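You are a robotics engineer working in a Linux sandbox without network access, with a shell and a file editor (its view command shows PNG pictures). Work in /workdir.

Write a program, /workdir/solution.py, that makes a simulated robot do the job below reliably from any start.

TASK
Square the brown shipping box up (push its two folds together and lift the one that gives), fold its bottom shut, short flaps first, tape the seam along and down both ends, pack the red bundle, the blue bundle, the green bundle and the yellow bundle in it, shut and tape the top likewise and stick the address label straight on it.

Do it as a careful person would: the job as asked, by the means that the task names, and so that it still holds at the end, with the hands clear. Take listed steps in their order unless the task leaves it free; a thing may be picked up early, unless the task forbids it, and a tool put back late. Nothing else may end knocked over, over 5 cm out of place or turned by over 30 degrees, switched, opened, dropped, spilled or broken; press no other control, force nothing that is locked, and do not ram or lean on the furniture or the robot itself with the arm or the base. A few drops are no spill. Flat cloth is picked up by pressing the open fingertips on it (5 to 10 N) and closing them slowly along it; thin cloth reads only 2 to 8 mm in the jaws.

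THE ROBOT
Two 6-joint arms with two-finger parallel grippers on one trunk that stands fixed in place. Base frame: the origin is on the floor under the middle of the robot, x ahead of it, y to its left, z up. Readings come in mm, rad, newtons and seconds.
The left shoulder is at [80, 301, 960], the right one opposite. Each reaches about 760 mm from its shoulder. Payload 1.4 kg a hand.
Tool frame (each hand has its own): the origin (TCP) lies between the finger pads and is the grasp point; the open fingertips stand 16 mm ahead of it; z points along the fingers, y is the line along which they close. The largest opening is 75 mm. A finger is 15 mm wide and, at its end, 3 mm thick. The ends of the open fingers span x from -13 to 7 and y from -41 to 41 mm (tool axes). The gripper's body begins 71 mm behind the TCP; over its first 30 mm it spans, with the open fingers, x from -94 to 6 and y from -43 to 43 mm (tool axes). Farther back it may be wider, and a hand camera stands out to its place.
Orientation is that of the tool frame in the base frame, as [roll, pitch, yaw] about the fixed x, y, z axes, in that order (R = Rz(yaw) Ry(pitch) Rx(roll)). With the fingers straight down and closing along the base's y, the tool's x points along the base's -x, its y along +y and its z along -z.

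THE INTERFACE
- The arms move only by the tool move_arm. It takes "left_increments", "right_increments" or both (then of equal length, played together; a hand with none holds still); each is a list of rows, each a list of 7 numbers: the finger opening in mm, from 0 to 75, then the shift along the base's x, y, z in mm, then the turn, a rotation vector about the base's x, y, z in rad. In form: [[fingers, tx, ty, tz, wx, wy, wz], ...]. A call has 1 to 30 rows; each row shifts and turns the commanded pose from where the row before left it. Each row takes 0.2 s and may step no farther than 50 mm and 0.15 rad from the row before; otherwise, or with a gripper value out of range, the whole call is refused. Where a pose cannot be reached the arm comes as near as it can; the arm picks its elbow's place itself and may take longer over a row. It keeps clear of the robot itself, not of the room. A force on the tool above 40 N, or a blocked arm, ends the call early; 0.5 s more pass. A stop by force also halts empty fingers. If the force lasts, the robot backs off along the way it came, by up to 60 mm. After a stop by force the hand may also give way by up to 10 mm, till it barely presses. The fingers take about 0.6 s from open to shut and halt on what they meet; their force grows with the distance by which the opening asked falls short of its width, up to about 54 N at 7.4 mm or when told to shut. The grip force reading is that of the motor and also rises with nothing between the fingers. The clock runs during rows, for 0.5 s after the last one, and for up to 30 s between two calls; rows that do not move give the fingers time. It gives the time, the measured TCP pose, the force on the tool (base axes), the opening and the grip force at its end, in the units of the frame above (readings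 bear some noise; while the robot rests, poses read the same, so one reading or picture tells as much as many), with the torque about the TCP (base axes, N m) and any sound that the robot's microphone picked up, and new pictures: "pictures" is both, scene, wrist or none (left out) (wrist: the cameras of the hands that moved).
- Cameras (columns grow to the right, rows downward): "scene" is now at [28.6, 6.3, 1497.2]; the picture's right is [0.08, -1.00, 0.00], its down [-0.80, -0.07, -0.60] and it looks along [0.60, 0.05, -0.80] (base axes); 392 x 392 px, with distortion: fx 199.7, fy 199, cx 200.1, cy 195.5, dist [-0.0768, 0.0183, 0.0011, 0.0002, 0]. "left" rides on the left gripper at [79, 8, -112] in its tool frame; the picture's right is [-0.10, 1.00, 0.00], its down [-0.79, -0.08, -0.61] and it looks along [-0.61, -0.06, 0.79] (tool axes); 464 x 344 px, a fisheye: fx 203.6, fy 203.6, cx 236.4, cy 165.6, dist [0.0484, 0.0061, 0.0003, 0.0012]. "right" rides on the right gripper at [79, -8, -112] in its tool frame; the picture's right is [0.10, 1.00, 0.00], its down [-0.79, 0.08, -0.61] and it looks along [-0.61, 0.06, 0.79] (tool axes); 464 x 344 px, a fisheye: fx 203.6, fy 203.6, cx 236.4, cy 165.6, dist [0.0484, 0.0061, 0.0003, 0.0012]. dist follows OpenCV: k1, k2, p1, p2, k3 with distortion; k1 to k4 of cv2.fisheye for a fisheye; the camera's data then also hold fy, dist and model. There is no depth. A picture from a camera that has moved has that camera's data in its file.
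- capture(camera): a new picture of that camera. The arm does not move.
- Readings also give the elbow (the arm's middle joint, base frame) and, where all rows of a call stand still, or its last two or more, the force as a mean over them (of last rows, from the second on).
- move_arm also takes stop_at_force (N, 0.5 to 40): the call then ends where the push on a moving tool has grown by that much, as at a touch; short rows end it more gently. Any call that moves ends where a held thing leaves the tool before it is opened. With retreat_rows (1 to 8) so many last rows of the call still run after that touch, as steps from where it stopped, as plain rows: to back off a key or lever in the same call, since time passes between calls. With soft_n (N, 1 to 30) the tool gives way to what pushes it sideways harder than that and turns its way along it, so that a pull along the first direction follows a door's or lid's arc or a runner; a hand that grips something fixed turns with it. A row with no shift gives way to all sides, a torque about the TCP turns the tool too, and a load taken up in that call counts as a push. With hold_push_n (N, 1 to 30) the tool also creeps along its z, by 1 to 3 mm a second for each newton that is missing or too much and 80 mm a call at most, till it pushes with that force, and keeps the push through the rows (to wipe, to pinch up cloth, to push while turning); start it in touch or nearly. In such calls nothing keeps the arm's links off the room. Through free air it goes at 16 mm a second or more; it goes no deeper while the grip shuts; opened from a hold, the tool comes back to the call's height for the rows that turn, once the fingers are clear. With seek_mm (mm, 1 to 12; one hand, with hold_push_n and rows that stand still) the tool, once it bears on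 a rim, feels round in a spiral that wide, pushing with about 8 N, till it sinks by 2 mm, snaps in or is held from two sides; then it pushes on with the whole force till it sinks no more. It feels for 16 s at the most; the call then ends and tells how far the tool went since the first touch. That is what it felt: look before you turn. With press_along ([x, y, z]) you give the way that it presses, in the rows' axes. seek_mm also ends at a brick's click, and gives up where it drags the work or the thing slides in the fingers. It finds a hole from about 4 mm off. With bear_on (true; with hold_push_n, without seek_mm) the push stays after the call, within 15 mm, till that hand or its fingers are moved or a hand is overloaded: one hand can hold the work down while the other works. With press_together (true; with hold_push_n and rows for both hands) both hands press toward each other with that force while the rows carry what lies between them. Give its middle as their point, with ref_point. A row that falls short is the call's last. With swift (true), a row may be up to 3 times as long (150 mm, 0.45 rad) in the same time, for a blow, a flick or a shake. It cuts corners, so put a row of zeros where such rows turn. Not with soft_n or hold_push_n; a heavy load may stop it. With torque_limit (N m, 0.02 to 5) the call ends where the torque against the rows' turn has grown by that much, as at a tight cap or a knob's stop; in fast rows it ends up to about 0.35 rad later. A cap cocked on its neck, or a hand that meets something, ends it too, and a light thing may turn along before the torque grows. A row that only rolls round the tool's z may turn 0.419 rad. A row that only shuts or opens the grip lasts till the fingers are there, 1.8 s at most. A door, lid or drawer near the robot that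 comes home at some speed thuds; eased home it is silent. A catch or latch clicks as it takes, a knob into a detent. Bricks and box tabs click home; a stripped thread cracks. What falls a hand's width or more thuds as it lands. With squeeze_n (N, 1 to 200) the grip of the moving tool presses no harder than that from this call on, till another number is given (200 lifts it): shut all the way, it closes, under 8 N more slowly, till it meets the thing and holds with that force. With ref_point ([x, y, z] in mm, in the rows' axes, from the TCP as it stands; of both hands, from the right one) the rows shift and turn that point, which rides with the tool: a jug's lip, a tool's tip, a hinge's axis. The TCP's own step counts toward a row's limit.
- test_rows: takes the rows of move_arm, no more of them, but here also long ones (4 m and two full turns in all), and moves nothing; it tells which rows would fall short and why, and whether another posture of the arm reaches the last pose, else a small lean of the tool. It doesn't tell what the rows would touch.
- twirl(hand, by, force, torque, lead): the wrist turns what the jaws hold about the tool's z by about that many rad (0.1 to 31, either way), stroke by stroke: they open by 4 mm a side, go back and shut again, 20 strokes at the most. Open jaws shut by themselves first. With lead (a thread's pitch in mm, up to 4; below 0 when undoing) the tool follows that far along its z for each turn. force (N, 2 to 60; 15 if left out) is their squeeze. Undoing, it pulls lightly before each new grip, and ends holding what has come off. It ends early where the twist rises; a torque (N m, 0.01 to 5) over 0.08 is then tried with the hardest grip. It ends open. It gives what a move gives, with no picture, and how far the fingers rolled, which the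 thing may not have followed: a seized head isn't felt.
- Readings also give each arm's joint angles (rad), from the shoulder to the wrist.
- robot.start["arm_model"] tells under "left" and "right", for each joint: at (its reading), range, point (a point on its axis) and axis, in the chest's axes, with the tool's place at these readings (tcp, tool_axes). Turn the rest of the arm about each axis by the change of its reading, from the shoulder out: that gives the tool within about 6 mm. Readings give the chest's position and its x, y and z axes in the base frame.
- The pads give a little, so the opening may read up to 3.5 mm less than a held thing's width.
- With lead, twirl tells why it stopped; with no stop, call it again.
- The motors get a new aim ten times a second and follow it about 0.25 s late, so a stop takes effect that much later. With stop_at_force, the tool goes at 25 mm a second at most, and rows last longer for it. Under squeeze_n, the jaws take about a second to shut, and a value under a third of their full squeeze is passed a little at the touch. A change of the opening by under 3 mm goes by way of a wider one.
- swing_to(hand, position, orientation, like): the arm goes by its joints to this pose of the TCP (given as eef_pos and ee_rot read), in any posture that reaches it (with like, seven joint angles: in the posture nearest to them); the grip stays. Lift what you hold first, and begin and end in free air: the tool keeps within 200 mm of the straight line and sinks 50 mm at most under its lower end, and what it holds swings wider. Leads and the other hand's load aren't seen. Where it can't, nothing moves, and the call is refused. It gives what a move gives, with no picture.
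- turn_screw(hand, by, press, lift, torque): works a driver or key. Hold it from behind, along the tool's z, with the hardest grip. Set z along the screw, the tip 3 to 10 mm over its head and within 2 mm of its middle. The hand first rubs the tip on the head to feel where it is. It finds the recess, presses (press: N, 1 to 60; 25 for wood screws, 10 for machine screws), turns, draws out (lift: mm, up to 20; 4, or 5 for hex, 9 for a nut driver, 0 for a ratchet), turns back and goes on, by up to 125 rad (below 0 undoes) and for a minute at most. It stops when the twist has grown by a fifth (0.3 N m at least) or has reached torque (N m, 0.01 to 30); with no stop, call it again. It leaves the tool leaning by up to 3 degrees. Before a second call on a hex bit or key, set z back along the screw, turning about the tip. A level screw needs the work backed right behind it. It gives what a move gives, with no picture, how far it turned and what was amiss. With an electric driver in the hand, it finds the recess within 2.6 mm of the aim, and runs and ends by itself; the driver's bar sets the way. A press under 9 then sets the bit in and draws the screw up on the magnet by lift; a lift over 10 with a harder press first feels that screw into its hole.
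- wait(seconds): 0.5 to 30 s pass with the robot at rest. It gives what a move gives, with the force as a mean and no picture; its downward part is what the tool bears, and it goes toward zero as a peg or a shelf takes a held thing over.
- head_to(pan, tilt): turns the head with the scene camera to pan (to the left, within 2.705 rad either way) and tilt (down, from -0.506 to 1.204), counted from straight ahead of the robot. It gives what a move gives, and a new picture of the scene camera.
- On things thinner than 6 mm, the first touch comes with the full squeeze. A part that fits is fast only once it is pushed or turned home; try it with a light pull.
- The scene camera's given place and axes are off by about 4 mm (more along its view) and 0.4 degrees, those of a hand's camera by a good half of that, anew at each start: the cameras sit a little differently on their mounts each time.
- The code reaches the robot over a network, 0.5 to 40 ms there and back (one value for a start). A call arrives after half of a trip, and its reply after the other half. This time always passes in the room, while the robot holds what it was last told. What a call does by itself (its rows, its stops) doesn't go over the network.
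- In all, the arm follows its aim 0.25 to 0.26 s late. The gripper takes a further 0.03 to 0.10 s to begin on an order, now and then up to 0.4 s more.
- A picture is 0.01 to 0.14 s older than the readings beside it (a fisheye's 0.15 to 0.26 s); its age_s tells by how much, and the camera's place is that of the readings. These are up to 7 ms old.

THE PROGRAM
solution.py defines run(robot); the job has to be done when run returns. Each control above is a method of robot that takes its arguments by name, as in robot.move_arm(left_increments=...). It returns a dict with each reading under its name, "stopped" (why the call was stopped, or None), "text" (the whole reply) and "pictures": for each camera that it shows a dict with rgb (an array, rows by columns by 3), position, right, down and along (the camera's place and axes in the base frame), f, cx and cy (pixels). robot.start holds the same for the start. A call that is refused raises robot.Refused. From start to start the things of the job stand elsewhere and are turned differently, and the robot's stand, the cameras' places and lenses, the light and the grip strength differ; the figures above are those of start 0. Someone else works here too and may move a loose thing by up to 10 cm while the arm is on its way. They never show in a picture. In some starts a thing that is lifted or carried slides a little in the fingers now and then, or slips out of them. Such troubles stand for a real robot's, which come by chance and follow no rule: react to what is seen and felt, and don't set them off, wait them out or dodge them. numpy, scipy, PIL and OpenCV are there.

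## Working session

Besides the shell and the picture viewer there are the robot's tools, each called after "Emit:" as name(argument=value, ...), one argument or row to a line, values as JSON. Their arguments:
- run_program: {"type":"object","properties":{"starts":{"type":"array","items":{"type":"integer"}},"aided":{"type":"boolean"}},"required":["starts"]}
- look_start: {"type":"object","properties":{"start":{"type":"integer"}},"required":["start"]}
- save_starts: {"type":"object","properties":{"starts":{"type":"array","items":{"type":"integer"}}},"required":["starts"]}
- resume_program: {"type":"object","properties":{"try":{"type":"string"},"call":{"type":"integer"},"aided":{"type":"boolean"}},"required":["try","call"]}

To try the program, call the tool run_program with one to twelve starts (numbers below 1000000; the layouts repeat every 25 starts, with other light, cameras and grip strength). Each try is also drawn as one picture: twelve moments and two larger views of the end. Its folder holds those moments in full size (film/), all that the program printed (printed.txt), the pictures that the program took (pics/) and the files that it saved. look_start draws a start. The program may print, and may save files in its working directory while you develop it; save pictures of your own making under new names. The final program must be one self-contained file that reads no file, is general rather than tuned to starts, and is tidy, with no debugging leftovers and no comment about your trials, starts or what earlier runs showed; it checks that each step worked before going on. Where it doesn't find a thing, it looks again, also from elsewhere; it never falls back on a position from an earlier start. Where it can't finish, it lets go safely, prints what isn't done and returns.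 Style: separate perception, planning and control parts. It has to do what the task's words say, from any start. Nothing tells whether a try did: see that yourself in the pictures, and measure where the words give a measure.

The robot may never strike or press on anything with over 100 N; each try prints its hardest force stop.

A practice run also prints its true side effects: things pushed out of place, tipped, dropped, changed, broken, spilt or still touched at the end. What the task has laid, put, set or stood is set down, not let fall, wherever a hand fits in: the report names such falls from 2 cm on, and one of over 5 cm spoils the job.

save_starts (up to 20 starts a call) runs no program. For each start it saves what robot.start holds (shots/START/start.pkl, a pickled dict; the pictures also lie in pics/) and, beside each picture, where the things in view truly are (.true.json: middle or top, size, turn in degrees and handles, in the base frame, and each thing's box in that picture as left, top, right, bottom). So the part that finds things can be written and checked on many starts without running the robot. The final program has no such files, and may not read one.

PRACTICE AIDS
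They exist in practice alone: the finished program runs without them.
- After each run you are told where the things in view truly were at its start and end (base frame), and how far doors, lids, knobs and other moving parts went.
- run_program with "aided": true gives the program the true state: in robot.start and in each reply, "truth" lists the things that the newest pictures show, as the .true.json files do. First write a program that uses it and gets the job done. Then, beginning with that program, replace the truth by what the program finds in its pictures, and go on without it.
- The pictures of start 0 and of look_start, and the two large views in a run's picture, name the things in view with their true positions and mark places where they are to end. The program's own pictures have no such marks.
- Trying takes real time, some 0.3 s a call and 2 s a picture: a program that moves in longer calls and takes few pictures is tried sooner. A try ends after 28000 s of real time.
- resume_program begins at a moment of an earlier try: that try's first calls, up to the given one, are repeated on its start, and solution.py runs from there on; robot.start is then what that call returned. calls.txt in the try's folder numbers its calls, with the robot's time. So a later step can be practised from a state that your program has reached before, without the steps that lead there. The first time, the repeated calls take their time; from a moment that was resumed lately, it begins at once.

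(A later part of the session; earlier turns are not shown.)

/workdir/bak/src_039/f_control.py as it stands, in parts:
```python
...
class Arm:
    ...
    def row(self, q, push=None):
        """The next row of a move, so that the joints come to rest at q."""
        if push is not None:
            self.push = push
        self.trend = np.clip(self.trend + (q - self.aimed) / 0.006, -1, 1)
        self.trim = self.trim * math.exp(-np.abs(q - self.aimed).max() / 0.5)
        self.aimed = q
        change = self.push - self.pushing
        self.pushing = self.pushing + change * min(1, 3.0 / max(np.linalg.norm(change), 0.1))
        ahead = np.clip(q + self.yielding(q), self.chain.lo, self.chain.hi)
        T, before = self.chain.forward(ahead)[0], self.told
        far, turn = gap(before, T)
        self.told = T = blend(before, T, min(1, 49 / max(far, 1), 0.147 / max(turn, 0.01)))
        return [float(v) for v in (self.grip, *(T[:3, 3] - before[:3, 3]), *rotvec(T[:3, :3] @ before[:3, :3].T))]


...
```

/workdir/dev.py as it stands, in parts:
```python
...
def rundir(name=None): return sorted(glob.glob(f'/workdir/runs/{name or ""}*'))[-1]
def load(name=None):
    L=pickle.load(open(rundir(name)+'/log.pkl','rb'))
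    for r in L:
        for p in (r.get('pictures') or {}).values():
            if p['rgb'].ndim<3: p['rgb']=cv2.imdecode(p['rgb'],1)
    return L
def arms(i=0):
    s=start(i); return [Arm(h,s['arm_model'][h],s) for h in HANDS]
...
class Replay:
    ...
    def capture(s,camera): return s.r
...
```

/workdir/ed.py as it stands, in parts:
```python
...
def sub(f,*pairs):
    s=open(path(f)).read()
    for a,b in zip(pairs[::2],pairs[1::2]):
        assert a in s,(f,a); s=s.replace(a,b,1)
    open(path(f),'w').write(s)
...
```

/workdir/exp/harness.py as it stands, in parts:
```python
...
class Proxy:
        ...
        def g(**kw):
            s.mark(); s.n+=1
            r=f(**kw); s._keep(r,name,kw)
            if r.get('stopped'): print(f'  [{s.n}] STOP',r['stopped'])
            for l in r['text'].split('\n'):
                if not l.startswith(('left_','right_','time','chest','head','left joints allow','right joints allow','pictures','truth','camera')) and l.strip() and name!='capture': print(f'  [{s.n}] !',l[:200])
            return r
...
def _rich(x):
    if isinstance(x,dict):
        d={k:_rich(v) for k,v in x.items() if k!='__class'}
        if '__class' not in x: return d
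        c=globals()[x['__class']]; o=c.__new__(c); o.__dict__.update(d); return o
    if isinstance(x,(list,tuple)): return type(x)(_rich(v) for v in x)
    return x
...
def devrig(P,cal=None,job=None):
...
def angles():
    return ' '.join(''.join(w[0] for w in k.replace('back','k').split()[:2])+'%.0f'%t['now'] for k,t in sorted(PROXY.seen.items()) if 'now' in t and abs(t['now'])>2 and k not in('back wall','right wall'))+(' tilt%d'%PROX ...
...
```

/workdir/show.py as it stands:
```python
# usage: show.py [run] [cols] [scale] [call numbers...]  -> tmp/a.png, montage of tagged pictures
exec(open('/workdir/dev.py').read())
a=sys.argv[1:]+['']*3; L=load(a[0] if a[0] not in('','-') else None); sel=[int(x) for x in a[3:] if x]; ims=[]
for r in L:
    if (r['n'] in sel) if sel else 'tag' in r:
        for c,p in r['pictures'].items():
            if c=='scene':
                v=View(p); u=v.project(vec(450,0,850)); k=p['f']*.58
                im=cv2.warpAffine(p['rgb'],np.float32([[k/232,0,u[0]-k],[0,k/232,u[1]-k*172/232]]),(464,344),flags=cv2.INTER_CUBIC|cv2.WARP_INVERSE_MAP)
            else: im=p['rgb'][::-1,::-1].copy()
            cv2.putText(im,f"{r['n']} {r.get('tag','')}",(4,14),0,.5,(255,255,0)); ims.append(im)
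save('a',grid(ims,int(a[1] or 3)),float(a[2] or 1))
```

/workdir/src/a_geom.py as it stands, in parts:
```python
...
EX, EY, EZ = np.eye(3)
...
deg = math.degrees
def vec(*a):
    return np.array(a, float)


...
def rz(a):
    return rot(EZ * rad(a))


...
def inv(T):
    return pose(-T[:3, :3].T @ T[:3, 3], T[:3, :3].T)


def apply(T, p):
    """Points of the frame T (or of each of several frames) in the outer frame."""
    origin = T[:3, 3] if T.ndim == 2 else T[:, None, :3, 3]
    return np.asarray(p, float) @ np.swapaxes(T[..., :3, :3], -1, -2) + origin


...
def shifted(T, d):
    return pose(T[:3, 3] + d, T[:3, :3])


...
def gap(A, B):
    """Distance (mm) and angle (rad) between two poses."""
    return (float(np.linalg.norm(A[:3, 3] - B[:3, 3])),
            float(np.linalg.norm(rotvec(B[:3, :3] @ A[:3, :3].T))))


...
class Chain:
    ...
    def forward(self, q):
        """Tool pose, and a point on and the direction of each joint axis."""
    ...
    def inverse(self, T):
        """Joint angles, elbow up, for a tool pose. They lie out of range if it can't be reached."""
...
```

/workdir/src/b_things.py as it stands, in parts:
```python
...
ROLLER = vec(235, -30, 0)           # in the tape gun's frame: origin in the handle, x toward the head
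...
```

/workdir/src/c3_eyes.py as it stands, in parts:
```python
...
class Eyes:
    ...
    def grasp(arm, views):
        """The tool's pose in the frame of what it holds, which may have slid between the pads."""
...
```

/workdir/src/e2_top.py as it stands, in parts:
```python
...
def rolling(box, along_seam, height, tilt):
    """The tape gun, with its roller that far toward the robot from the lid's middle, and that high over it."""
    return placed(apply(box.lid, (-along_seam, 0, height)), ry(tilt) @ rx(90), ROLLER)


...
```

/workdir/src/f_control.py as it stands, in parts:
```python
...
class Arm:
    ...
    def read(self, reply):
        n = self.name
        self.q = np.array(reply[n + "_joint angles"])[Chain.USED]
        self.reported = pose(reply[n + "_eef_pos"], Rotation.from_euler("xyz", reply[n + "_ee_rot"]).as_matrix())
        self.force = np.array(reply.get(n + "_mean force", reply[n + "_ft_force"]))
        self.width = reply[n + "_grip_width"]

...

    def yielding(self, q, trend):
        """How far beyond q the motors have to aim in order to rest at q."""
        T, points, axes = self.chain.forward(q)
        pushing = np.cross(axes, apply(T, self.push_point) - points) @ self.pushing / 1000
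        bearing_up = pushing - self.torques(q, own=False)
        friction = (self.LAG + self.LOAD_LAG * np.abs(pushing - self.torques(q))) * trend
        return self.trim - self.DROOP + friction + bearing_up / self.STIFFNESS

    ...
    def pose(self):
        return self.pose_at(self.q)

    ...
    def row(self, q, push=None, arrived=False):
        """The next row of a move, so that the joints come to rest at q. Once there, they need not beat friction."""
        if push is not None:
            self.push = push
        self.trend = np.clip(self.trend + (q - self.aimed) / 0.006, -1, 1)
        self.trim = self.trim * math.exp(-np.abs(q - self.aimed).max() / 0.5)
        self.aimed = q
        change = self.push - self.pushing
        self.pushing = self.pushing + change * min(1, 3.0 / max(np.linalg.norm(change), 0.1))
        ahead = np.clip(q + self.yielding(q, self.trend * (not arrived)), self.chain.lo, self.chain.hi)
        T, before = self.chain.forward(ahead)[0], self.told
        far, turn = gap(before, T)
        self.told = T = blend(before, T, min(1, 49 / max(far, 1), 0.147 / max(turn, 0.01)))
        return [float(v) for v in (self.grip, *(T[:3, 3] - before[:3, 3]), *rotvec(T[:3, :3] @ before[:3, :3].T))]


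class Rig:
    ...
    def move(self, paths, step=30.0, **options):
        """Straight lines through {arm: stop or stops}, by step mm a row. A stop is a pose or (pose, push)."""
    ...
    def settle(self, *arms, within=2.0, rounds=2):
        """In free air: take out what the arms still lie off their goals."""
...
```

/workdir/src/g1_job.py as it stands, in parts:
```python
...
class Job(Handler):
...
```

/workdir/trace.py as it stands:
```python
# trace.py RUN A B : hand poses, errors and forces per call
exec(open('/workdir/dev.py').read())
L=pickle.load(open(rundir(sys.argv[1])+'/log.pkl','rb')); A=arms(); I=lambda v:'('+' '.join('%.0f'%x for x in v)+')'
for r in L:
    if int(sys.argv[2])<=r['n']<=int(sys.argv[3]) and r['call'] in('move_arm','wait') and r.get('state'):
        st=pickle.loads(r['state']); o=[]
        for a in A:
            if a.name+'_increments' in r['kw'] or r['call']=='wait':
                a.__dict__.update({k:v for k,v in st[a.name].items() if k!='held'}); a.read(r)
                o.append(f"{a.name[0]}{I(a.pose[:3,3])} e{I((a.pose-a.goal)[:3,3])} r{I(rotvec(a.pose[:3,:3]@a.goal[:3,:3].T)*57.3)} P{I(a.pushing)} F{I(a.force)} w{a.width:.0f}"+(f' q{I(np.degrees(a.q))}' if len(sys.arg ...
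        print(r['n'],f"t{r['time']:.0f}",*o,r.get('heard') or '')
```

```bash
cd /workdir && cat > tmp/gun.py <<'E'
exec(open('/workdir/dev.py').read())
for run in sys.argv[1:]:
    L=pickle.load(open(rundir(run)+'/log.pkl','rb')); A=arms(); a=A[1]
    exec(open('exp/harness.py').read().split('def _rich')[1].split('CAL=')[0].join(['def _rich','']))
    last=None
    for r in L:
        if not r.get('state'): continue
        st=_rich(pickle.loads(r['state']))
        if st['right']['thing']!='gun': continue
        a.__dict__.update(st['right'])
        if 'right_eef_pos' in r: a.read(r)
        box=st['scene']['box']; lid=box.foot@box.lid
        G=a.pose@inv(a.grasp); ro=apply(inv(lid)@G,ROLLER)
        if a.pose[2,3]<900: continue
        T={t['name']:t for t in r.get('truth') or []}
        s=''
        if 'blue tape gun' in T and r['call']=='capture':
            t=T['blue tape gun']; s=f" handle err {(vec(*t['handles'][0])-G[:3,3]).round()} centre err {(vec(*t['centre'])-apply(G,(87,19,0))).round()} foot {t['foot_top_z']} model {apply(G,ROLLER)[2]-12:.0f}"
            b=[v for k,v in T.items() if k=='brown shipping box']
        if r['call']!='capture' or s: print(run,r['n'],'roller',ro.round(),'grasp',a.grasp[:3,3].round(),r.get('heard') or '',s)
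E
python3 tmp/gun.py 049_start10 049_start7 048_start10 048_start7 047_start0 | cut -c1-200
```

```text
049_start10 164 roller [173. -61.  21.] grasp [40.  0. -6.]  
049_start10 165 roller [173. -61.  21.] grasp [40.  0. -6.]   handle err [-1. 10.  8.] centre err [ 2. 13.  3.] foot [944.0, 1272.0] model 939
049_start10 166 roller [173. -61.  21.] grasp [40.  0. -6.]  
049_start10 167 roller [173. -64.  21.] grasp [40.  0. -6.]   handle err [-1. 10.  8.] centre err [ 2. 13.  3.] foot [944.0, 1272.0] model 939
049_start10 168 roller [173. -64.  21.] grasp [40.  0. -6.]  
049_start10 169 roller [172. -63.  21.] grasp [40.  0. -6.]  
049_start10 170 roller [175. -60.  21.] grasp [40.  0. -6.]   handle err [-2.  9.  9.] centre err [ 3. 12.  3.] foot [944.0, 1272.0] model 939
049_start10 171 roller [175. -60.  21.] grasp [40.  0. -6.]   handle err [-2.  9.  9.] centre err [ 3. 12.  3.] foot [944.0, 1272.0] model 939
049_start10 172 roller [175. -60.  21.] grasp [41.  0. -6.]   handle err [-1.  9.  8.] centre err [ 3. 12.  2.] foot [944.0, 1272.0] model 939
049_start10 173 roller [158.  -2. -62.] grasp [41.  0. -6.]  
049_start10 174 roller [160.  -2. -61.] grasp [41.  0. -6.]  
049_start10 175 roller [157.  -1. -60.] grasp [41.  0. -6.]  
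049_start10 176 roller [130.   2. -55.] grasp [41.  0. -6.]  
049_start10 177 roller [75. 10.  5.] grasp [41.  0. -6.]  
049_start10 178 roller [146.   1. -48.] grasp [41.  0. -6.]  
049_start10 179 roller [128.  -0. -61.] grasp [41.  0. -6.]  
049_start10 180 roller [129.   0. -15.] grasp [41.  0. -6.]  
049_start10 181 roller [143.   1. -54.] grasp [41.  0. -6.]  
049_start10 182 roller [126.   1. -63.] grasp [41.  0. -6.]  
049_start10 183 roller [125.  -0. -16.] grasp [41.  0. -6.]  
049_start10 184 roller [148.   1. -55.] grasp [41.  0. -6.] rip, snap 
049_start10 185 roller [148.   1. -55.] grasp [41.  0. -6.]  
049_start10 186 roller [171. -48. -33.] grasp [41.  0. -6.]  
049_start10 210 roller [170. -62.  21.] grasp [40.  0. -6.]  
049_start10 211 roller [170. -61.  21.] grasp [40.  0. -6.]   handle err [-5.  1. 10.] centre err [-1.  3.  5.] foot [946.0, 1274.0] model 939
049_start10 212 roller [170. -61.  22.] grasp [40.  0. -6.]  
049_start10 213 roller [170. -64.  22.] grasp [40.  0. -6.]   handle err [-5.  1. 10.] centre err [-1.  3.  5.] foot [947.0, 1275.0] model 940
049_start10 214 roller [170. -64.  22.] grasp [40.  0. -6.]  
049_start10 215 roller [170. -64.  22.] grasp [40.  0. -6.]  
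049_start10 216 roller [169. -64.  22.] grasp [40.  0. -6.]  
049_start10 217 roller [169. -64.  22.] grasp [40.  0. -6.]  
049_start10 218 roller [171. -63.  22.] grasp [40.  0. -6.]   handle err [-5.  1. 10.] centre err [-2.  3.  4.] foot [947.0, 1275.0] model 940
049_start10 219 roller [171. -63.  22.] grasp [40.  0. -6.]   handle err [-5.  1. 10.] centre err [-2.  3.  4.] foot [947.0, 1275.0] model 940
049_start10 220 roller [170. -63.  27.] grasp [45.  0. -6.]   handle err [-4.  0.  6.] centre err [-1.  2. -0.] foot [947.0, 1275.0] model 945
049_start10 221 roller [160.  -2. -61.] grasp [45.  0. -6.]  
049_start10 222 roller [158.  -2. -61.] grasp [45.  0. -6.]  
049_start10 223 roller [158.  -2. -61.] grasp [45.  0. -6.]  
049_start10 224 roller [129.   2. -57.] grasp [45.  0. -6.] rip 
049_start10 225 roller [125.   6.  -1.] grasp [45.  0. -6.] rip, rip 
049_start10 226 roller [98. -8. 13.] grasp [45.  0. -6.]  
049_start10 227 roller [107.  -2.  19.] grasp [45.  0. -6.]  
049_start7 161 roller [169. -62.  20.] grasp [40.  0. -6.]  
049_start7 162 roller [169. -61.  20.] grasp [40.  0. -6.]   handle err [ 7.  3. 11.] centre err [10.  3.  5.] foot [947.0, 1274.0] model 938
049_start7 163 roller [169. -61.  20.] grasp [40.  0. -6.]  
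049_start7 164 roller [170. -63.  20.] grasp [40.  0. -6.]   handle err [ 7.  3. 11.] centre err [10.  3.  5.] foot [947.0, 1274.0] model 938
049_start7 165 roller [170. -63.  20.] grasp [40.  0. -6.]  
049_start7 166 roller [170. -63.  20.] grasp [40.  0. -6.]  
049_start7 167 roller [170. -64.  20.] grasp [40.  0. -6.]   handle err [ 7.  3. 12.] centre err [10.  3.  6.] foot [947.0, 1274.0] model 938
049_start7 168 roller [170. -64.  20.] grasp [40.  0. -6.]   handle err [ 7.  3. 12.] centre err [10.  3.  6.] foot [947.0, 1274.0] model 938
049_start7 169 roller [169. -64.  25.] grasp [45.  0. -6.]   handle err [8. 3. 7.] centre err [11.  2.  2.] foot [947.0, 1274.0] model 943
049_start7 170 roller [158.  -3. -61.] grasp [45.  0. -6.]  
049_start7 171 roller [159.  -2. -61.] grasp [45.  0. -6.]  
049_start7 172 roller [159.  -0. -59.] grasp [45.  0. -6.]  
049_start7 173 roller [122.   1. -59.] grasp [45.  0. -6.] rip 
049_start7 174 roller [124.   1. -12.] grasp [45.  0. -6.] rip 
049_start7 175 roller [106.   0.  28.] grasp [45.  0. -6.]  
049_start7 176 roller [55. -7. -1.] grasp [45.  0. -6.] rip, rip 
049_start7 177 roller [55. -7. -1.] grasp [45.  0. -6.]  
049_start7 178 roller [55. -7. -1.] grasp [45.  0. -6.]  
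049_start7 179 roller [55. -8. -1.] grasp [45.  0. -6.]  
049_start7 180 roller [-103.   -8.    2.] grasp [45.  0. -6.] rip, rip, rip, rip 
049_start7 181 roller [-155.   -0.  -16.] grasp [45.  0. -6.]  
049_start7 182 roller [-136.   -3.  -18.] grasp [45.  0. -6.] rip 
049_start7 183 roller [-140.    0.  -61.] grasp [45.  0. -6.] rip 
049_start7 184 roller [-177. -134.  -39.] grasp [45.  0. -6.] snap 
049_start7 185 roller [-178. -134.  -39.] grasp [45.  0. -6.]  
049_start7 186 roller [-178. -134.  -39.] grasp [45.  0. -6.]  
048_start10 179 roller [174. -64.  22.] grasp [40.  0. -6.]  
048_start10 180 roller [172. -65.  22.] grasp [40.  0. -6.]   handle err [-2.  5. 11.] centre err [1. 6. 4.] foot [947.0, 1274.0] model 940
048_start10 181 roller [172. -65.  21.] grasp [40.  0. -6.]  
048_start10 182 roller [172. -65.  21.] grasp [40.  0. -6.]   handle err [-2.  5. 12.] centre err [1. 6. 5.] foot [947.0, 1274.0] model 939
048_start10 183 roller [173. -64.  21.] grasp [40.  0. -6.]   handle err [-2.  5. 12.] centre err [1. 6. 5.] foot [947.0, 1274.0] model 939
048_start10 184 roller [173. -64.  21.] grasp [40.  0. -6.]  
048_start10 185 roller [173. -64.  21.] grasp [40.  0. -6.]  
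048_start10 186 roller [173. -64.  21.] grasp [40.  0. -6.]   handle err [-2.  5. 12.] centre err [-0.  6.  6.] foot [947.0, 1274.0] model 939
048_start10 187 roller [175. -63.  21.] grasp [40.  0. -6.]   handle err [-2.  5. 12.] centre err [-0.  6.  6.] foot [947.0, 1274.0] model 939
048_start10 188 roller [175. -63.  21.] grasp [40.  0. -6.]   handle err [-2.  5. 12.] centre err [-0.  6.  6.] foot [947.0, 1274.0] model 939
048_start10 189 roller [175. -63.  20.] grasp [40.  0. -6.]   handle err [-2.  5. 12.] centre err [-0.  6.  6.] foot [947.0, 1274.0] model 938
048_start10 190 roller [160.  -4. -62.] grasp [40.  0. -6.]  
048_start10 191 roller [158.  -3. -62.] grasp [40.  0. -6.]  
048_start10 192 roller [158.  -3. -62.] grasp [40.  0. -6.]  
048_start10 193 roller [130.   2. -55.] grasp [40.  0. -6.] rip 
048_start10 194 roller [68.  6.  3.] grasp [40.  0. -6.] rip, rip 
048_start10 195 roller [107.  -2.  30.] grasp [40.  0. -6.]  
048_start10 196 roller [58. -9.  1.] grasp [40.  0. -6.] rip 
048_start10 197 roller [58. -9.  1.] grasp [40.  0. -6.]  
048_start10 198 roller [58. -9.  1.] grasp [40.  0. -6.]  
048_start10 199 roller [58. -9.  1.] grasp [40.  0. -6.]  
048_start10 200 roller [-96.  -7.   6.] grasp [40.  0. -6.] rip, rip, rip, rip 
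048_start10 201 roller [-154.   -1.  -16.] grasp [40.  0. -6.] rip 
048_start10 202 roller [-127.   -6.  -14.] grasp [40.  0. -6.]  
048_start10 203 roller [-133.   -4.  -60.] grasp [40.  0. -6.] rip 
048_start10 204 roller [-174. -135.  -39.] grasp [40.  0. -6.] snap 
048_start10 205 roller [-174. -135.  -39.] grasp [40.  0. -6.]  
048_start10 206 roller [-174. -135.  -39.] grasp [40.  0. -6.]  
048_start7 196 roller [171. -63.  18.] grasp [40.  0. -6.]  
048_start7 197 roller [171. -63.  18.] grasp [40.  0. -6.]   handle err [ 6. -0. 16.] centre err [ 9.  0. 11.] foot [950.0, 1277.0] model 936
048_start7 198 roller [171. -63.  18.] grasp [40.  0. -6.]  
048_start7 199 roller [171. -63.  18.] grasp [40.  0. -6.]   handle err [ 6. -0. 16.] centre err [ 9.  0. 11.] foot [950.0, 1276.0] model 936
048_start7 200 roller [173. -63.  18.] grasp [40.  0. -6.]   handle err [ 6. -0. 16.] centre err [ 9.  0. 11.] foot [950.0, 1276.0] model 936
048_start7 201 roller [172. -63.  18.] grasp [40.  0. -6.]  
048_start7 202 roller [172. -63.  18.] grasp [40.  0. -6.]  
048_start7 203 roller [172. -63.  18.] grasp [40.  0. -6.]  
048_start7 204 roller [172. -63.  18.] grasp [40.  0. -6.]  
048_start7 205 roller [172. -63.  18.] grasp [40.  0. -6.]   handle err [ 6. -0. 16.] centre err [ 9.  0. 11.] foot [950.0, 1277.0] model 936
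048_start7 206 roller [174. -66.  18.] grasp [40.  0. -6.]   handle err [ 6. -0. 16.] centre err [ 9.  0. 11.] foot [950.0, 1277.0] model 936
048_start7 207 roller [174. -66.  18.] grasp [40.  0. -6.]   handle err [ 6. -0. 16.] centre err [ 9.  0. 11.] foot [950.0, 1277.0] model 936
048_start7 208 roller [172. -66.  28.] grasp [50.  0. -6.]   handle err [ 7. -1.  7.] centre err [10. -1.  1.] foot [950.0, 1277.0] model 946
048_start7 209 roller [160.  -3. -64.] grasp [50.  0. -6.]  
048_start7 210 roller [158.  -2. -61.] grasp [50.  0. -6.]  
048_start7 211 roller [158.  -2. -61.] grasp [50.  0. -6.]  
048_start7 212 roller [123.   0. -60.] grasp [50.  0. -6.] rip 
048_start7 213 roller [123.   2.  -6.] grasp [50.  0. -6.] rip, rip 
048_start7 214 roller [108.  -2.  27.] grasp [50.  0. -6.]  
048_start7 215 roller [58. -6.  1.] grasp [50.  0. -6.] rip 
048_start7 216 roller [57. -6. -0.] grasp [50.  0. -6.]  
048_start7 217 roller [57. -6. -0.] grasp [50.  0. -6.]  
048_start7 218 roller [57. -6. -0.] grasp [50.  0. -6.]  
048_start7 219 roller [-100.   -8.    2.] grasp [50.  0. -6.] rip, rip, rip, rip 
048_start7 220 roller [-151.   -0.  -16.] grasp [50.  0. -6.]  
048_start7 221 roller [-135.   -2.  -19.] grasp [50.  0. -6.] rip 
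048_start7 222 roller [-139.    2.  -61.] grasp [50.  0. -6.] rip 
048_start7 223 roller [-174. -134.  -40.] grasp [50.  0. -6.] snap 
048_start7 224 roller [-174. -133.  -39.] grasp [50.  0. -6.]  
048_start7 225 roller [-174. -133.  -39.] grasp [50.  0. -6.]  
047_start0 232 roller [171. -63.  17.] grasp [40.  0. -6.]  
047_start0 233 roller [171. -63.  17.] grasp [40.  0. -6.]   handle err [ 1.  1. 11.] centre err [2. 1. 5.] foot [944.0, 1269.0] model 935
047_start0 234 roller [170. -63.  17.] grasp [40.  0. -6.]  
047_start0 235 roller [170. -63.  17.] grasp [40.  0. -6.]   handle err [ 1.  1. 12.] centre err [3. 1. 6.] foot [944.0, 1269.0] model 935
047_start0 236 roller [170. -64.  17.] grasp [40.  0. -6.]   handle err [ 1.  1. 12.] centre err [3. 1. 6.] foot [944.0, 1269.0] model 935
047_start0 237 roller [170. -64.  17.] grasp [40.  0. -6.]  
047_start0 238 roller [170. -64.  17.] grasp [40.  0. -6.]  
047_start0 239 roller [170. -64.  17.] grasp [40.  0. -6.]  
047_start0 240 roller [171. -64.  17.] grasp [40.  0. -6.]  
047_start0 241 roller [171. -64.  17.] grasp [40.  0. -6.]   handle err [ 0.  1. 12.] centre err [2. 1. 6.] foot [944.0, 1270.0] model 935
047_start0 242 roller [173. -65.  17.] grasp [40.  0. -6.]   handle err [ 0.  1. 12.] centre err [2. 1. 6.] foot [944.0, 1270.0] model 935
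047_start0 243 roller [173. -65.  17.] grasp [40.  0. -6.]   handle err [ 0.  1. 12.] centre err [2. 1. 6.] foot [944.0, 1270.0] model 935
047_start0 244 roller [172. -58.  19.] grasp [42.  0. -8.]   handle err [ 2.  4. 10.] centre err [3. 1. 4.] foot [944.0, 1270.0] model 937
047_start0 245 roller [161.  -3. -62.] grasp [42.  0. -8.]  
047_start0 246 roller [160.  -3. -61.] grasp [42.  0. -8.]  
047_start0 247 roller [159.  -0. -59.] grasp [42.  0. -8.]  
047_start0 248 roller [127.   0. -58.] grasp [42.  0. -8.]  
047_start0 249 roller [123.   3.   0.] grasp [42.  0. -8.] rip, rip 
047_start0 250 roller [110.  -2.  27.] grasp [42.  0. -8.]  
047_start0 251 roller [61. -6.  3.] grasp [42.  0. -8.] rip 
047_start0 252 roller [61. -5.  4.] grasp [42.  0. -8.]  
047_start0 253 roller [60. -5.  3.] grasp [42.  0. -8.]  
047_start0 254 roller [60. -5.  3.] grasp [42.  0. -8.]  
047_start0 255 roller [-95.  -5.   6.] grasp [42.  0. -8.] rip, rip, rip, rip 
047_start0 256 roller [-151.    1.  -14.] grasp [42.  0. -8.]  
047_start0 257 roller [-134.   -1.  -16.] grasp [42.  0. -8.] rip 
047_start0 258 roller [-138.    2.  -59.] grasp [42.  0. -8.] rip 
047_start0 259 roller [-174. -132.  -39.] grasp [42.  0. -8.] snap 
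047_start0 260 roller [-174. -132.  -39.] grasp [42.  0. -8.]  
047_start0 261 roller [-163. -511.   35.] grasp [42.  0. -8.]  
047_start0 262 roller [-168. -505.   35.] grasp [42.  0. -8.]   handle err [-1. -4. -6.] centre err [-3.  2. -9.] foot [920.0, 1055.0] model 953
047_start0 263 roller [-168. -505.   35.] grasp [42.  0. -8.]   handle err [-1. -4. -6.] centre err [-3.  2. -9.] foot [920.0, 1055.0] model 953
047_start0 264 roller [-168. -505.   35.] grasp [42.  0. -8.]   handle err [-1. -4. -6.] centre err [-3.  2. -9.] foot [920.0, 1055.0] model 953
```

View /workdir/runs/049_start10/film.png

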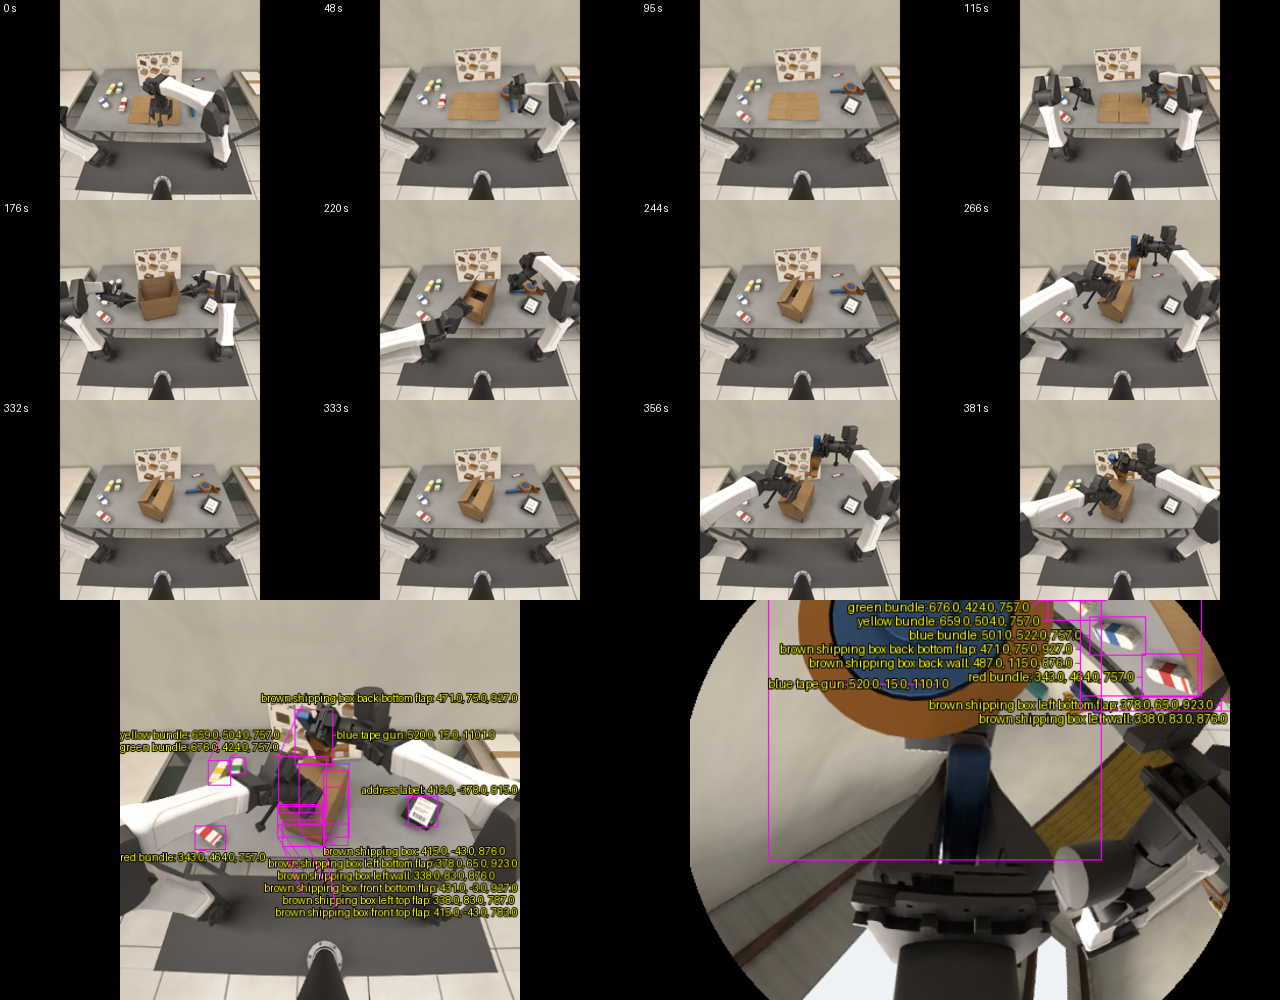

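```bash
cd /workdir && python3 trace.py 049_start10 220 227 q; cat zoom.py; ls runs | tr '\n' ' '
```

```text
221 t366 r(614 -22 1062) e(-0 -1 -4) r(-0 0 -0) P(0 0 0) F(3 1 -4) w22 q(17 35 72 -6 41 -21) 
222 t367 r(614 -22 1061) e(-1 -1 -4) r(-0 1 -0) P(0 0 0) F(-2 0 -5) w22 q(17 35 72 -6 41 -20) 
223 t368 r(614 -22 1062) e(-1 -1 -4) r(-0 1 -0) P(0 0 0) F(-5 -2 -6) w22 q(17 35 72 -6 41 -20) 
224 t371 r(589 -9 1066) e(-3 3 0) r(0 1 1) P(-5 2 0) F(7 -2 -3) w22 q(19 31 78 -9 42 -19) rip
225 t374 r(588 -6 1121) e(-4 6 6) r(1 1 0) P(-5 2 0) F(4 -2 -3) w22 q(19 30 67 2 43 -18) rip, rip
226 t378 r(483 31 1124) e(0 0 0) r(0 0 0) P(0 0 0) F(-0 1 -2) w22 q(33 8 97 -7 61 -40) 
227 t381 l(366 69 940) e(0 0 0) r(0 0 0) P(0 0 0) F(-1 0 3) w75 q(35 -1 121 19 82 -10) r(487 33 1127) e(0 0 0) r(0 0 0) P(0 0 0) F(-1 -0 -2) w22 q(33 8 98 -9 61 -41) 
# usage: zoom.py run cols scale x0 y0 w h [calls] -> tmp/a.png: crops of tagged hand pictures (rotated 180)
exec(open('/workdir/dev.py').read())
a=sys.argv[1:]; L=load(a[0] if a[0]!='-' else None); x,y,w,h=map(int,a[3:7]); sel=[int(v) for v in a[7:]]; ims=[]
for r in L:
    if (r['n'] in sel) if sel else 'tag' in r:
        for c,p in r['pictures'].items():
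            if c=='scene' and not sel: continue
            im=p['rgb'] if c=='scene' else p['rgb'][::-1,::-1]
            im=cv2.resize(im[y:y+h,x:x+w],None,fx=float(a[2]),fy=float(a[2]),interpolation=cv2.INTER_CUBIC); cv2.putText(im,f"{r['n']} {r.get('tag','')}",(4,14),0,.5,(255,255,0)); ims.append(im)
save('a',grid(ims,int(a[1])))
002_start0 003_start0 003_start2 003_start6 004_start0 005_start0 006_start6 007_start6 008_start6 009_start6 010_start6 011_start6 012_start6 013_start2 014_start2 015_start2 016_start6 017_start6 018_start6 019_start6 020_start6 021_start6 022_start6 023_start6 024_start6 025_start6 026_start6 027_start0 027_start2 027_start6 028_start6 029_start6 030_start6 031_start6 032_start6 033_start6 034_start6 035_start6 036_start6 037_start0 037_start1 037_start2 037_start3 037_start5 037_start7 037_start8 037_start9 038_start0 038_start11 038_start3 038_start5 039_start0 039_start10 039_start13 039_start5 040_start10 041_start10 042_start0 043_start0 044_start0 045_start0 046_start0 047_start0 047_start10 048_start10 048_start7 049_start10 049_start7 
```

```bash
cd /workdir && python3 show.py 049_start10 3 1 167 170 171 172 218 220
```

```text
(no output)
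```

View /workdir/tmp/a.png

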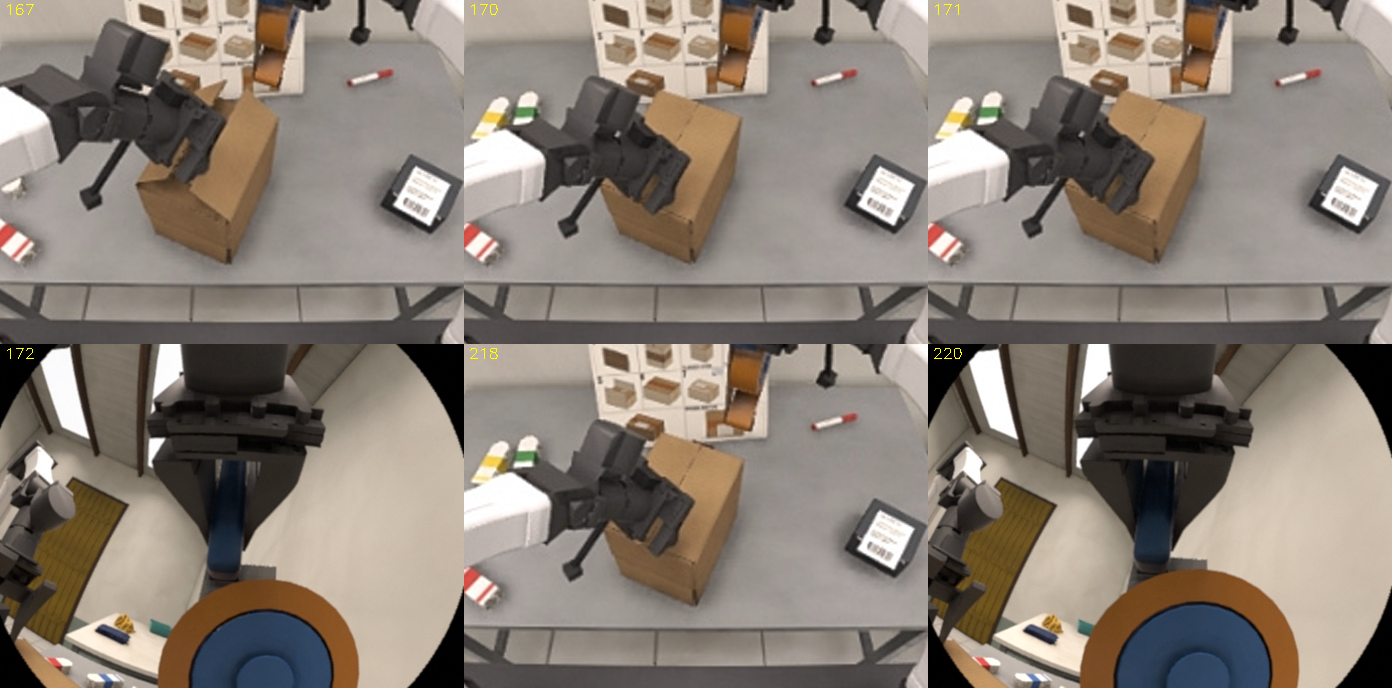

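```bash
cd /workdir && cat > tmp/lag.py <<'E'
exec(open('/workdir/dev.py').read())
out=[]
for run in sys.argv[1:]:
    L=pickle.load(open(rundir(run)+'/log.pkl','rb')); A=arms(); a=A[1]; prev=None
    for r in L:
        if not r.get('state'): continue
        st=pickle.loads(r['state'])
        if r['call']=='move_arm' and 'right_increments' in r['kw'] and prev is not None and st['right']['thing']=='gun':
            T=prev['right']['told'].copy()
            for row in r['kw']['right_increments']:
                T[:3,3]+=row[1:4]; T[:3,:3]=Rotation.from_rotvec(row[4:]).as_matrix()@T[:3,:3]
            a.read(r); M=a.chain.forward(a.q)[0]; d=T[:3,3]-M[:3,3]; F=np.array(r['right_ft_force'])
            dq=a.chain.inverse(T)-a.q
            out.append((np.linalg.norm(d)-4.5*np.linalg.norm(F),run,r['n'],d.round(),round(np.linalg.norm(d)),round(deg(gap(T,M)[1])),F.round(),(dq*1000).round(),(st['right']['trim']*1000).round(),(r['stopped'] or '')[:50]))
        prev=st
for o in sorted(out,key=lambda o:-o[0])[:24]: print(round(o[0]),*o[1:])
print(len(out)); 
for o in out:
    if o[-1]: print(round(o[0]),*o[1:])
E
python3 tmp/lag.py 049_start10 049_start7 048_start10 048_start7 047_start0 047_start10 045 043 042 | cut -c1-200
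```

```text
63 049_start10 226 [ 1. -3. 72.] 72 14 [-0.  1. -2.] [  -3.  -43.  -26. -154.    0.  -44.] [-0.  0. -3.  1. -2.  0.] stopped in row 17 (right hand): the arm was blocke
56 049_start10 227 [-3. -4. 68.] 68 12 [-1. -0. -2.] [  -1.  -50.  -28. -118.    1.  -31.] [-0.  0. -3.  1. -1.  0.] stopped in row 8 (right hand): the arm was blocked
44 048_start7 214 [-2. -1. 59.] 59 11 [ 1. -0. -3.] [   2.  -32.  -35. -107.   -2.  -33.] [ 1. -1. -2.  0. -0.  0.] 
42 043 206 [ 0.  2. 58.] 58 11 [ 1.  1. -3.] [   2.  -33.  -33. -108.   -7.  -28.] [ 1.  1. -3. -1. -2.  0.] 
40 049_start7 175 [-0. -3. 58.] 58 11 [ 2.  0. -4.] [  -3.  -32.  -35. -105.    1.  -36.] [ 0. -1. -1. -1. -0.  0.] 
38 045 200 [ 1.  1. 57.] 57 11 [ 1.  0. -4.] [  -1.  -28.  -39. -100.  -11.  -34.] [ 0. -1. -1. -1. -2.  0.] 
38 047_start10 196 [-1. -2. 57.] 57 11 [ 1.  1. -4.] [   0.  -32.  -34. -102.    2.  -35.] [ 1. -1. -1.  1. -0. -0.] 
38 048_start10 195 [-0. -1. 57.] 57 11 [ 0.  0. -4.] [   2.  -24.  -39. -106.    2.  -37.] [ 1.  0. -4.  1. -2.  0.] 
38 043 202 [ 2.  7. 54.] 54 10 [ 1. -0. -4.] [  4. -27. -54. -81. -28.  -6.] [  4.   5. -24.  -8. -14.   4.] 
37 043 203 [ 3.  6. 58.] 58 10 [ 1. -0. -4.] [  2. -24. -65. -83. -35.  -5.] [  4.   5. -24.  -8. -14.   4.] 
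35 049_start10 174 [ 0.  2. 55.] 55 10 [-0.  0. -4.] [ -2. -31. -46. -83. -28. -13.] [ -2.   1. -18.  -0. -19.   0.] 
35 047_start0 250 [-1.  3. 56.] 56 11 [ 0. -0. -5.] [   9.  -35.  -31. -103.    7.  -34.] [ 1. -1. -0. -1. -2. -0.] 
35 049_start10 173 [ 1.  1. 52.] 52 9 [ 1.  0. -4.] [ -3. -33. -37. -83. -19. -14.] [ -2.   0.  -9.  -0. -10.  -1.] 
35 045 197 [ 0.  4. 55.] 55 10 [ 0. -1. -4.] [  0. -36. -42. -81. -29. -10.] [  1.  -4.  -9. -11. -11.   2.] 
33 047_start0 247 [-1.  5. 52.] 52 10 [ 2.  0. -4.] [  5. -42. -32. -76. -26. -16.] [  4.  -9.  -2.  -8. -13.  -2.] 
33 045 196 [ 1.  3. 53.] 53 10 [ 2.  0. -4.] [  0. -36. -37. -85. -24.  -9.] [  1.  -4.  -9. -11. -11.   2.] 
32 048_start10 190 [ 1.  3. 51.] 51 9 [ 0.  0. -4.] [  3. -30. -41. -80. -14. -11.] [  2.   1. -12.   2.  -5.   2.] 
32 048_start7 210 [-0.  3. 55.] 55 10 [-0. -0. -5.] [  3. -41. -40. -76. -10. -13.] [  3.  -9. -11.   2.  -1.   2.] 
31 048_start7 209 [ 0.  3. 51.] 51 9 [ 0.  0. -4.] [  4. -39. -35. -77. -10. -12.] [ 3. -6. -6.  1. -1.  2.] 
31 049_start7 171 [ 1.  3. 53.] 53 10 [ 0. -1. -5.] [  3. -36. -38. -84.  -9. -13.] [  2.  -4. -10.  -6.  -0.   1.] 
31 049_start10 183 [-55.  28.  19.] 64 15 [ 5. -2. -5.] [  37.  -32.  -25.   76. -175.  155.] [-0.  0. -1. -0. -1.  0.] 
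30 049_start10 184 [ 3. -0. 45.] 45 9 [-1.  0. -3.] [ -4. -24. -33. -82. -14. -17.] [-0.  0. -1. -0. -1.  0.] 
30 048_start7 211 [-1.  3. 59.] 59 10 [-2. -1. -6.] [  4. -44. -46. -75. -11. -13.] [  3.  -9. -11.   2.  -1.   2.] 
30 047_start0 245 [ 0.  4. 47.] 48 9 [ 2.  1. -4.] [  3. -38. -26. -78. -22. -11.] [ 3. -5.  1. -5. -7. -0.] 
196
63 049_start10 226 [ 1. -3. 72.] 72 14 [-0.  1. -2.] [  -3.  -43.  -26. -154.    0.  -44.] [-0.  0. -3.  1. -2.  0.] stopped in row 17 (right hand): the arm was blocke
56 049_start10 227 [-3. -4. 68.] 68 12 [-1. -0. -2.] [  -1.  -50.  -28. -118.    1.  -31.] [-0.  0. -3.  1. -1.  0.] stopped in row 8 (right hand): the arm was blocked
```

```bash
cd /workdir && cat mk.py; cat ed.py; cat > exp/t1.py <<'E'
def main(P):
    job=Job(P); devrig(P,job=job); rig=job.rig; arm=job.right; box=job.scene.box
    def roll(y,*stops,step=7):
        rig.heard, arm.push_point = "", apply(inv(arm.grasp), ROLLER)
        rig.move({arm: [(box.foot @ shifted(rolling(box, *stop),EY*y) @ arm.grasp, -ahead * box.foot[:3, 0] - down * EZ) for *stop, ahead, down in stops]}, step, rest=2)
        return rig.heard
    def true(tag):
        P.capture(camera='scene'); P.log[-1]['tag']=tag; T=P.truth
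        c=(vec(*T['box']['centre'])+T['back wall']['centre'])/2; B=pose(c,rz(T['box']['yaw'])); g=T['blue tape gun']
        print(f'[{P.n}]',tag,'centre',apply(inv(B),g['centre']).round(),'handle',apply(inv(B),g['handles'][0]).round(),'foot',g['foot_top_z'][0],'yaw',g['yaw'],g['tilt'],'model',apply(inv(box.foot@box.lid)@arm.pose@inv(arm.grasp),ROLLER).round(),angles())
    def test(y,f,tilt=85,h=-57):
        s=roll(y,(-146,h,tilt,0,0),(-136,h,tilt,0,0),(-136,h,tilt,f,0)); true(f'y{y} f{f} t{tilt} <{s}>')
        if 'rip' not in s: s=roll(y,(-136,h,tilt,0,0),(-146,h,tilt,0,0)); s and print('   late',s)
        return 'rip' in s
    def part(y,tilt=85):
        s=roll(y,(-136,-57,tilt,0,0),(-150,-57,tilt,0,0),(-150,-100,tilt,0,0)); print('  part',s)
        if 'snap' not in s: print('  part2',roll(y-130,(-160,-57,tilt,0,0),step=20))
        roll(y,(-160,-57,tilt,0,0),step=20)
    roll(0,(-165, 10, 85, 0, 0), (-160, -57, 85, 0, 0), step=20); rig.settle(arm)
    for y in (8,4,0,-4,-8,-12):
        if test(y,5.5): part(y); break
    for y in (-36,-32,-28,-24,-20,-16):
        if test(y,5.5): part(y); break
    for f in (1,2,3,4,5.5):
        if test(-12,f): part(-12); break
    roll(-12,(-160,-57,95,0,0))
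    for f in (1,2,3,4,5.5):
        if test(-12,f,95): part(-12,95); break
    roll(-12,(-160,-4,85,0,0),(-140,30,70,0,0),(-90,32,55,0,0),(-90,12,55,0,0),(-90,12,55,0,2),step=12)
    for f in (4,6,9):
        s=roll(-12,(-90,12,55,0,f)); true(f'top f{f} <{s}>')
    print(roll(-12,(-50,12,55,0,6))); true('end')
E
python3 - <<'E'
exec(open('/workdir/ed.py').read())
sub('f_', '''    def yielding(self, q, trend):
        """How far beyond q the motors have to aim in order to rest at q."""''','''    def yielding(self, q, arrived):
        """How far beyond q the motors have to aim in order to get there, or to stay once friction helps."""''',
'''        friction = (self.LAG''','''        trend = -0.6 * np.tanh(bearing_up / 0.2) if arrived else self.trend
        friction = (self.LAG''',
'''come to rest at q. Once there, they need not beat friction."""''','''come to rest at q."""''',
'self.yielding(q, self.trend * (not arrived))','self.yielding(q, arrived)')
E
python3 mk.py exp/t1.py 049_start10 172
```

```text
# usage: mk.py exp/file.py [try call]   -> builds solution.py (dev build)
import sys,glob,pickle,base64
src=''.join(open(f).read() for f in sorted(glob.glob('/workdir/src/*.py')))
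st,n0='',0
if len(sys.argv)>2:
    d=sorted(glob.glob(f'/workdir/runs/{sys.argv[2]}*'))[0]; n0=int(sys.argv[3])
    st=base64.b64encode([r for r in pickle.load(open(d+'/log.pkl','rb')) if r['n']==n0][0]['state']).decode()
s=src+open('/workdir/exp/model.py').read()+f'FIRST={int((sys.argv+[0]*3)[4])}\nLAST={int((sys.argv+[99]*5)[5])}\nN0={n0}\nSTATE={st!r}\n'+open('/workdir/exp/harness.py').read()+open(sys.argv[1]).read()
compile(s,'solution.py','exec'); open('/workdir/solution.py','w').write(s)
import glob
def path(f): return glob.glob('/workdir/src/'+f+'*')[0] if '/' not in f else '/workdir/'+f
def sub(f,*pairs):
    s=open(path(f)).read()
    for a,b in zip(pairs[::2],pairs[1::2]):
        assert a in s,(f,a); s=s.replace(a,b,1)
    open(path(f),'w').write(s)
def span(f,a,b,new):
    """replace from a up to (not including) b"""
    s=open(path(f)).read(); i=s.index(a); j=s.index(b,i+1) if b else len(s); open(path(f),'w').write(s[:i]+new+s[j:])
def method(f,name,new):
    """replace a def (any indentation)"""
    import re
    s=open(path(f)).read(); m=re.search(r'^( *)def '+name+r'\(',s,re.M); e=re.compile(r'\n+(?= {0,%d}\S)|\n*\Z'%len(m[1])).search(s,m.end())
    open(path(f),'w').write(s[:m.start()]+new.strip('\n')+s[e.start():])
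```

Emit:
resume_program(
  try="049_start10",
  call=172,
  aided=true,
)

```text
start 10: the program ran to its end; ended at 384 s after 74 calls; force stops 0; side effects: ct back bottom is still touched; ct front bottom is still touched; ct gun is still touched; picture: runs/050_start10/film.png
truly, at the start (base frame, mm): brown shipping box middle [461.0, 156.0, 742.0], turned -91.0 degrees; red bundle middle [490.0, 344.0, 757.0], turned -180.0 degrees; brown shipping box inside top [417.0, 156.0, 828.0], turned -91.0 degrees; blue bundle middle [501.0, 522.0, 757.0], turned 48.0 degrees; green bundle middle [676.0, 424.0, 757.0], turned -177.0 degrees; yellow bundle middle [659.0, 504.0, 757.0], turned 171.0 degrees; address label middle [416.0, -378.0, 815.0], turned -126.0 degrees; brown shipping box back bottom flap middle [365.0, -13.0, 752.0], turned to 0.0 degrees (shut 90.0, open 0.0); brown shipping box front bottom flap middle [367.0, 157.0, 742.0], turned to 0.0 degrees (shut 90.0, open 0.0); brown shipping box back wall middle [459.0, -14.0, 752.0], turned to 178.0 degrees (shut 90.0, open 0.0); brown shipping box left bottom flap middle [372.0, 192.0, 749.0], turned to 0.0 degrees (shut 90.0, open 0.0); brown shipping box left wall middle [462.0, 191.0, 749.0], turned to 2.0 degrees (shut 90.0, open 0.0); brown shipping box back top flap middle [553.0, -15.0, 752.0], turned to 0.0 degrees (shut 90.0, open 0.0); brown shipping box front top flap middle [555.0, 155.0, 742.0], turned to 0.0 degrees (shut 90.0, open 0.0); brown shipping box left top flap middle [552.0, 190.0, 749.0], turned to 0.0 degrees (shut 90.0, open 0.0); blue tape gun middle [538.0, -222.0, 769.0], turned -1.0 degrees
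truly, at the end (base frame, mm): brown shipping box middle [411.0, -38.0, 876.0], turned -22.0 degrees; red bundle middle [343.0, 464.0, 757.0], turned -121.0 degrees; brown shipping box inside top [444.0, 43.0, 921.0], turned -22.0 degrees; blue bundle middle [501.0, 522.0, 757.0], turned 48.0 degrees; green bundle middle [676.0, 424.0, 757.0], turned -177.0 degrees; yellow bundle middle [659.0, 504.0, 757.0], turned 171.0 degrees; address label middle [416.0, -378.0, 815.0], turned -126.0 degrees; brown shipping box left bottom flap middle [373.0, 70.0, 923.0], turned to 90.0 degrees (shut 90.0, open 0.0); brown shipping box left wall middle [334.0, 88.0, 876.0], turned to 87.7 degrees (shut 90.0, open 0.0); blue tape gun middle [452.0, 37.0, 1084.0], turned -21.0 degrees; brown shipping box front bottom flap middle [427.0, 2.0, 927.0], turned to 90.3 degrees (shut 90.0, open 0.0); brown shipping box back bottom flap middle [466.0, 80.0, 927.0], turned to 90.3 degrees (shut 90.0, open 0.0); brown shipping box back wall middle [483.0, 120.0, 876.0], turned to 92.3 degrees (shut 90.0, open 0.0); brown shipping box left top flap middle [334.0, 88.0, 786.0], turned to 0.0 degrees (shut 90.0, open 0.0); brown shipping box front top flap middle [410.0, -38.0, 783.0], turned to -0.5 degrees (shut 90.0, open 0.0); brown shipping box back top flap middle [482.0, 118.0, 783.0], turned to 2.7 degrees (shut 90.0, open 0.0)
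truly, parts that move: brown shipping box back bottom flap turns from 90 (shut) to 0 (open) degrees: 0 at the start, -1.5 to 90.3 on the way, 90.3 at the end; brown shipping box front bottom flap turns from 90 (shut) to 0 (open) degrees: 0 at the start, -1.5 to 90.3 on the way, 90.3 at the end; brown shipping box back wall turns from 90 (shut) to 0 (open) degrees: 178 at the start, 45 to 178 on the way, 92.3 at the end; brown shipping box left bottom flap turns from 90 (shut) to 0 (open) degrees: 0 at the start, 0 to 150.4 on the way, 90 at the end; brown shipping box left wall turns from 90 (shut) to 0 (open) degrees: 2 at the start, 2 to 135 on the way, 87.7 at the end; brown shipping box back top flap turns from 90 (shut) to 0 (open) degrees: 0 at the start, 0 to 2.9 on the way, 2.7 at the end; brown shipping box front top flap turns from 90 (shut) to 0 (open) degrees: 0 at the start, -0.5 to 0.9 on the way, -0.5 at the end; brown shipping box left top flap turns from 90 (shut) to 0 (open) degrees: 0 at the start, 0 to 0 on the way, 0 at the end
```

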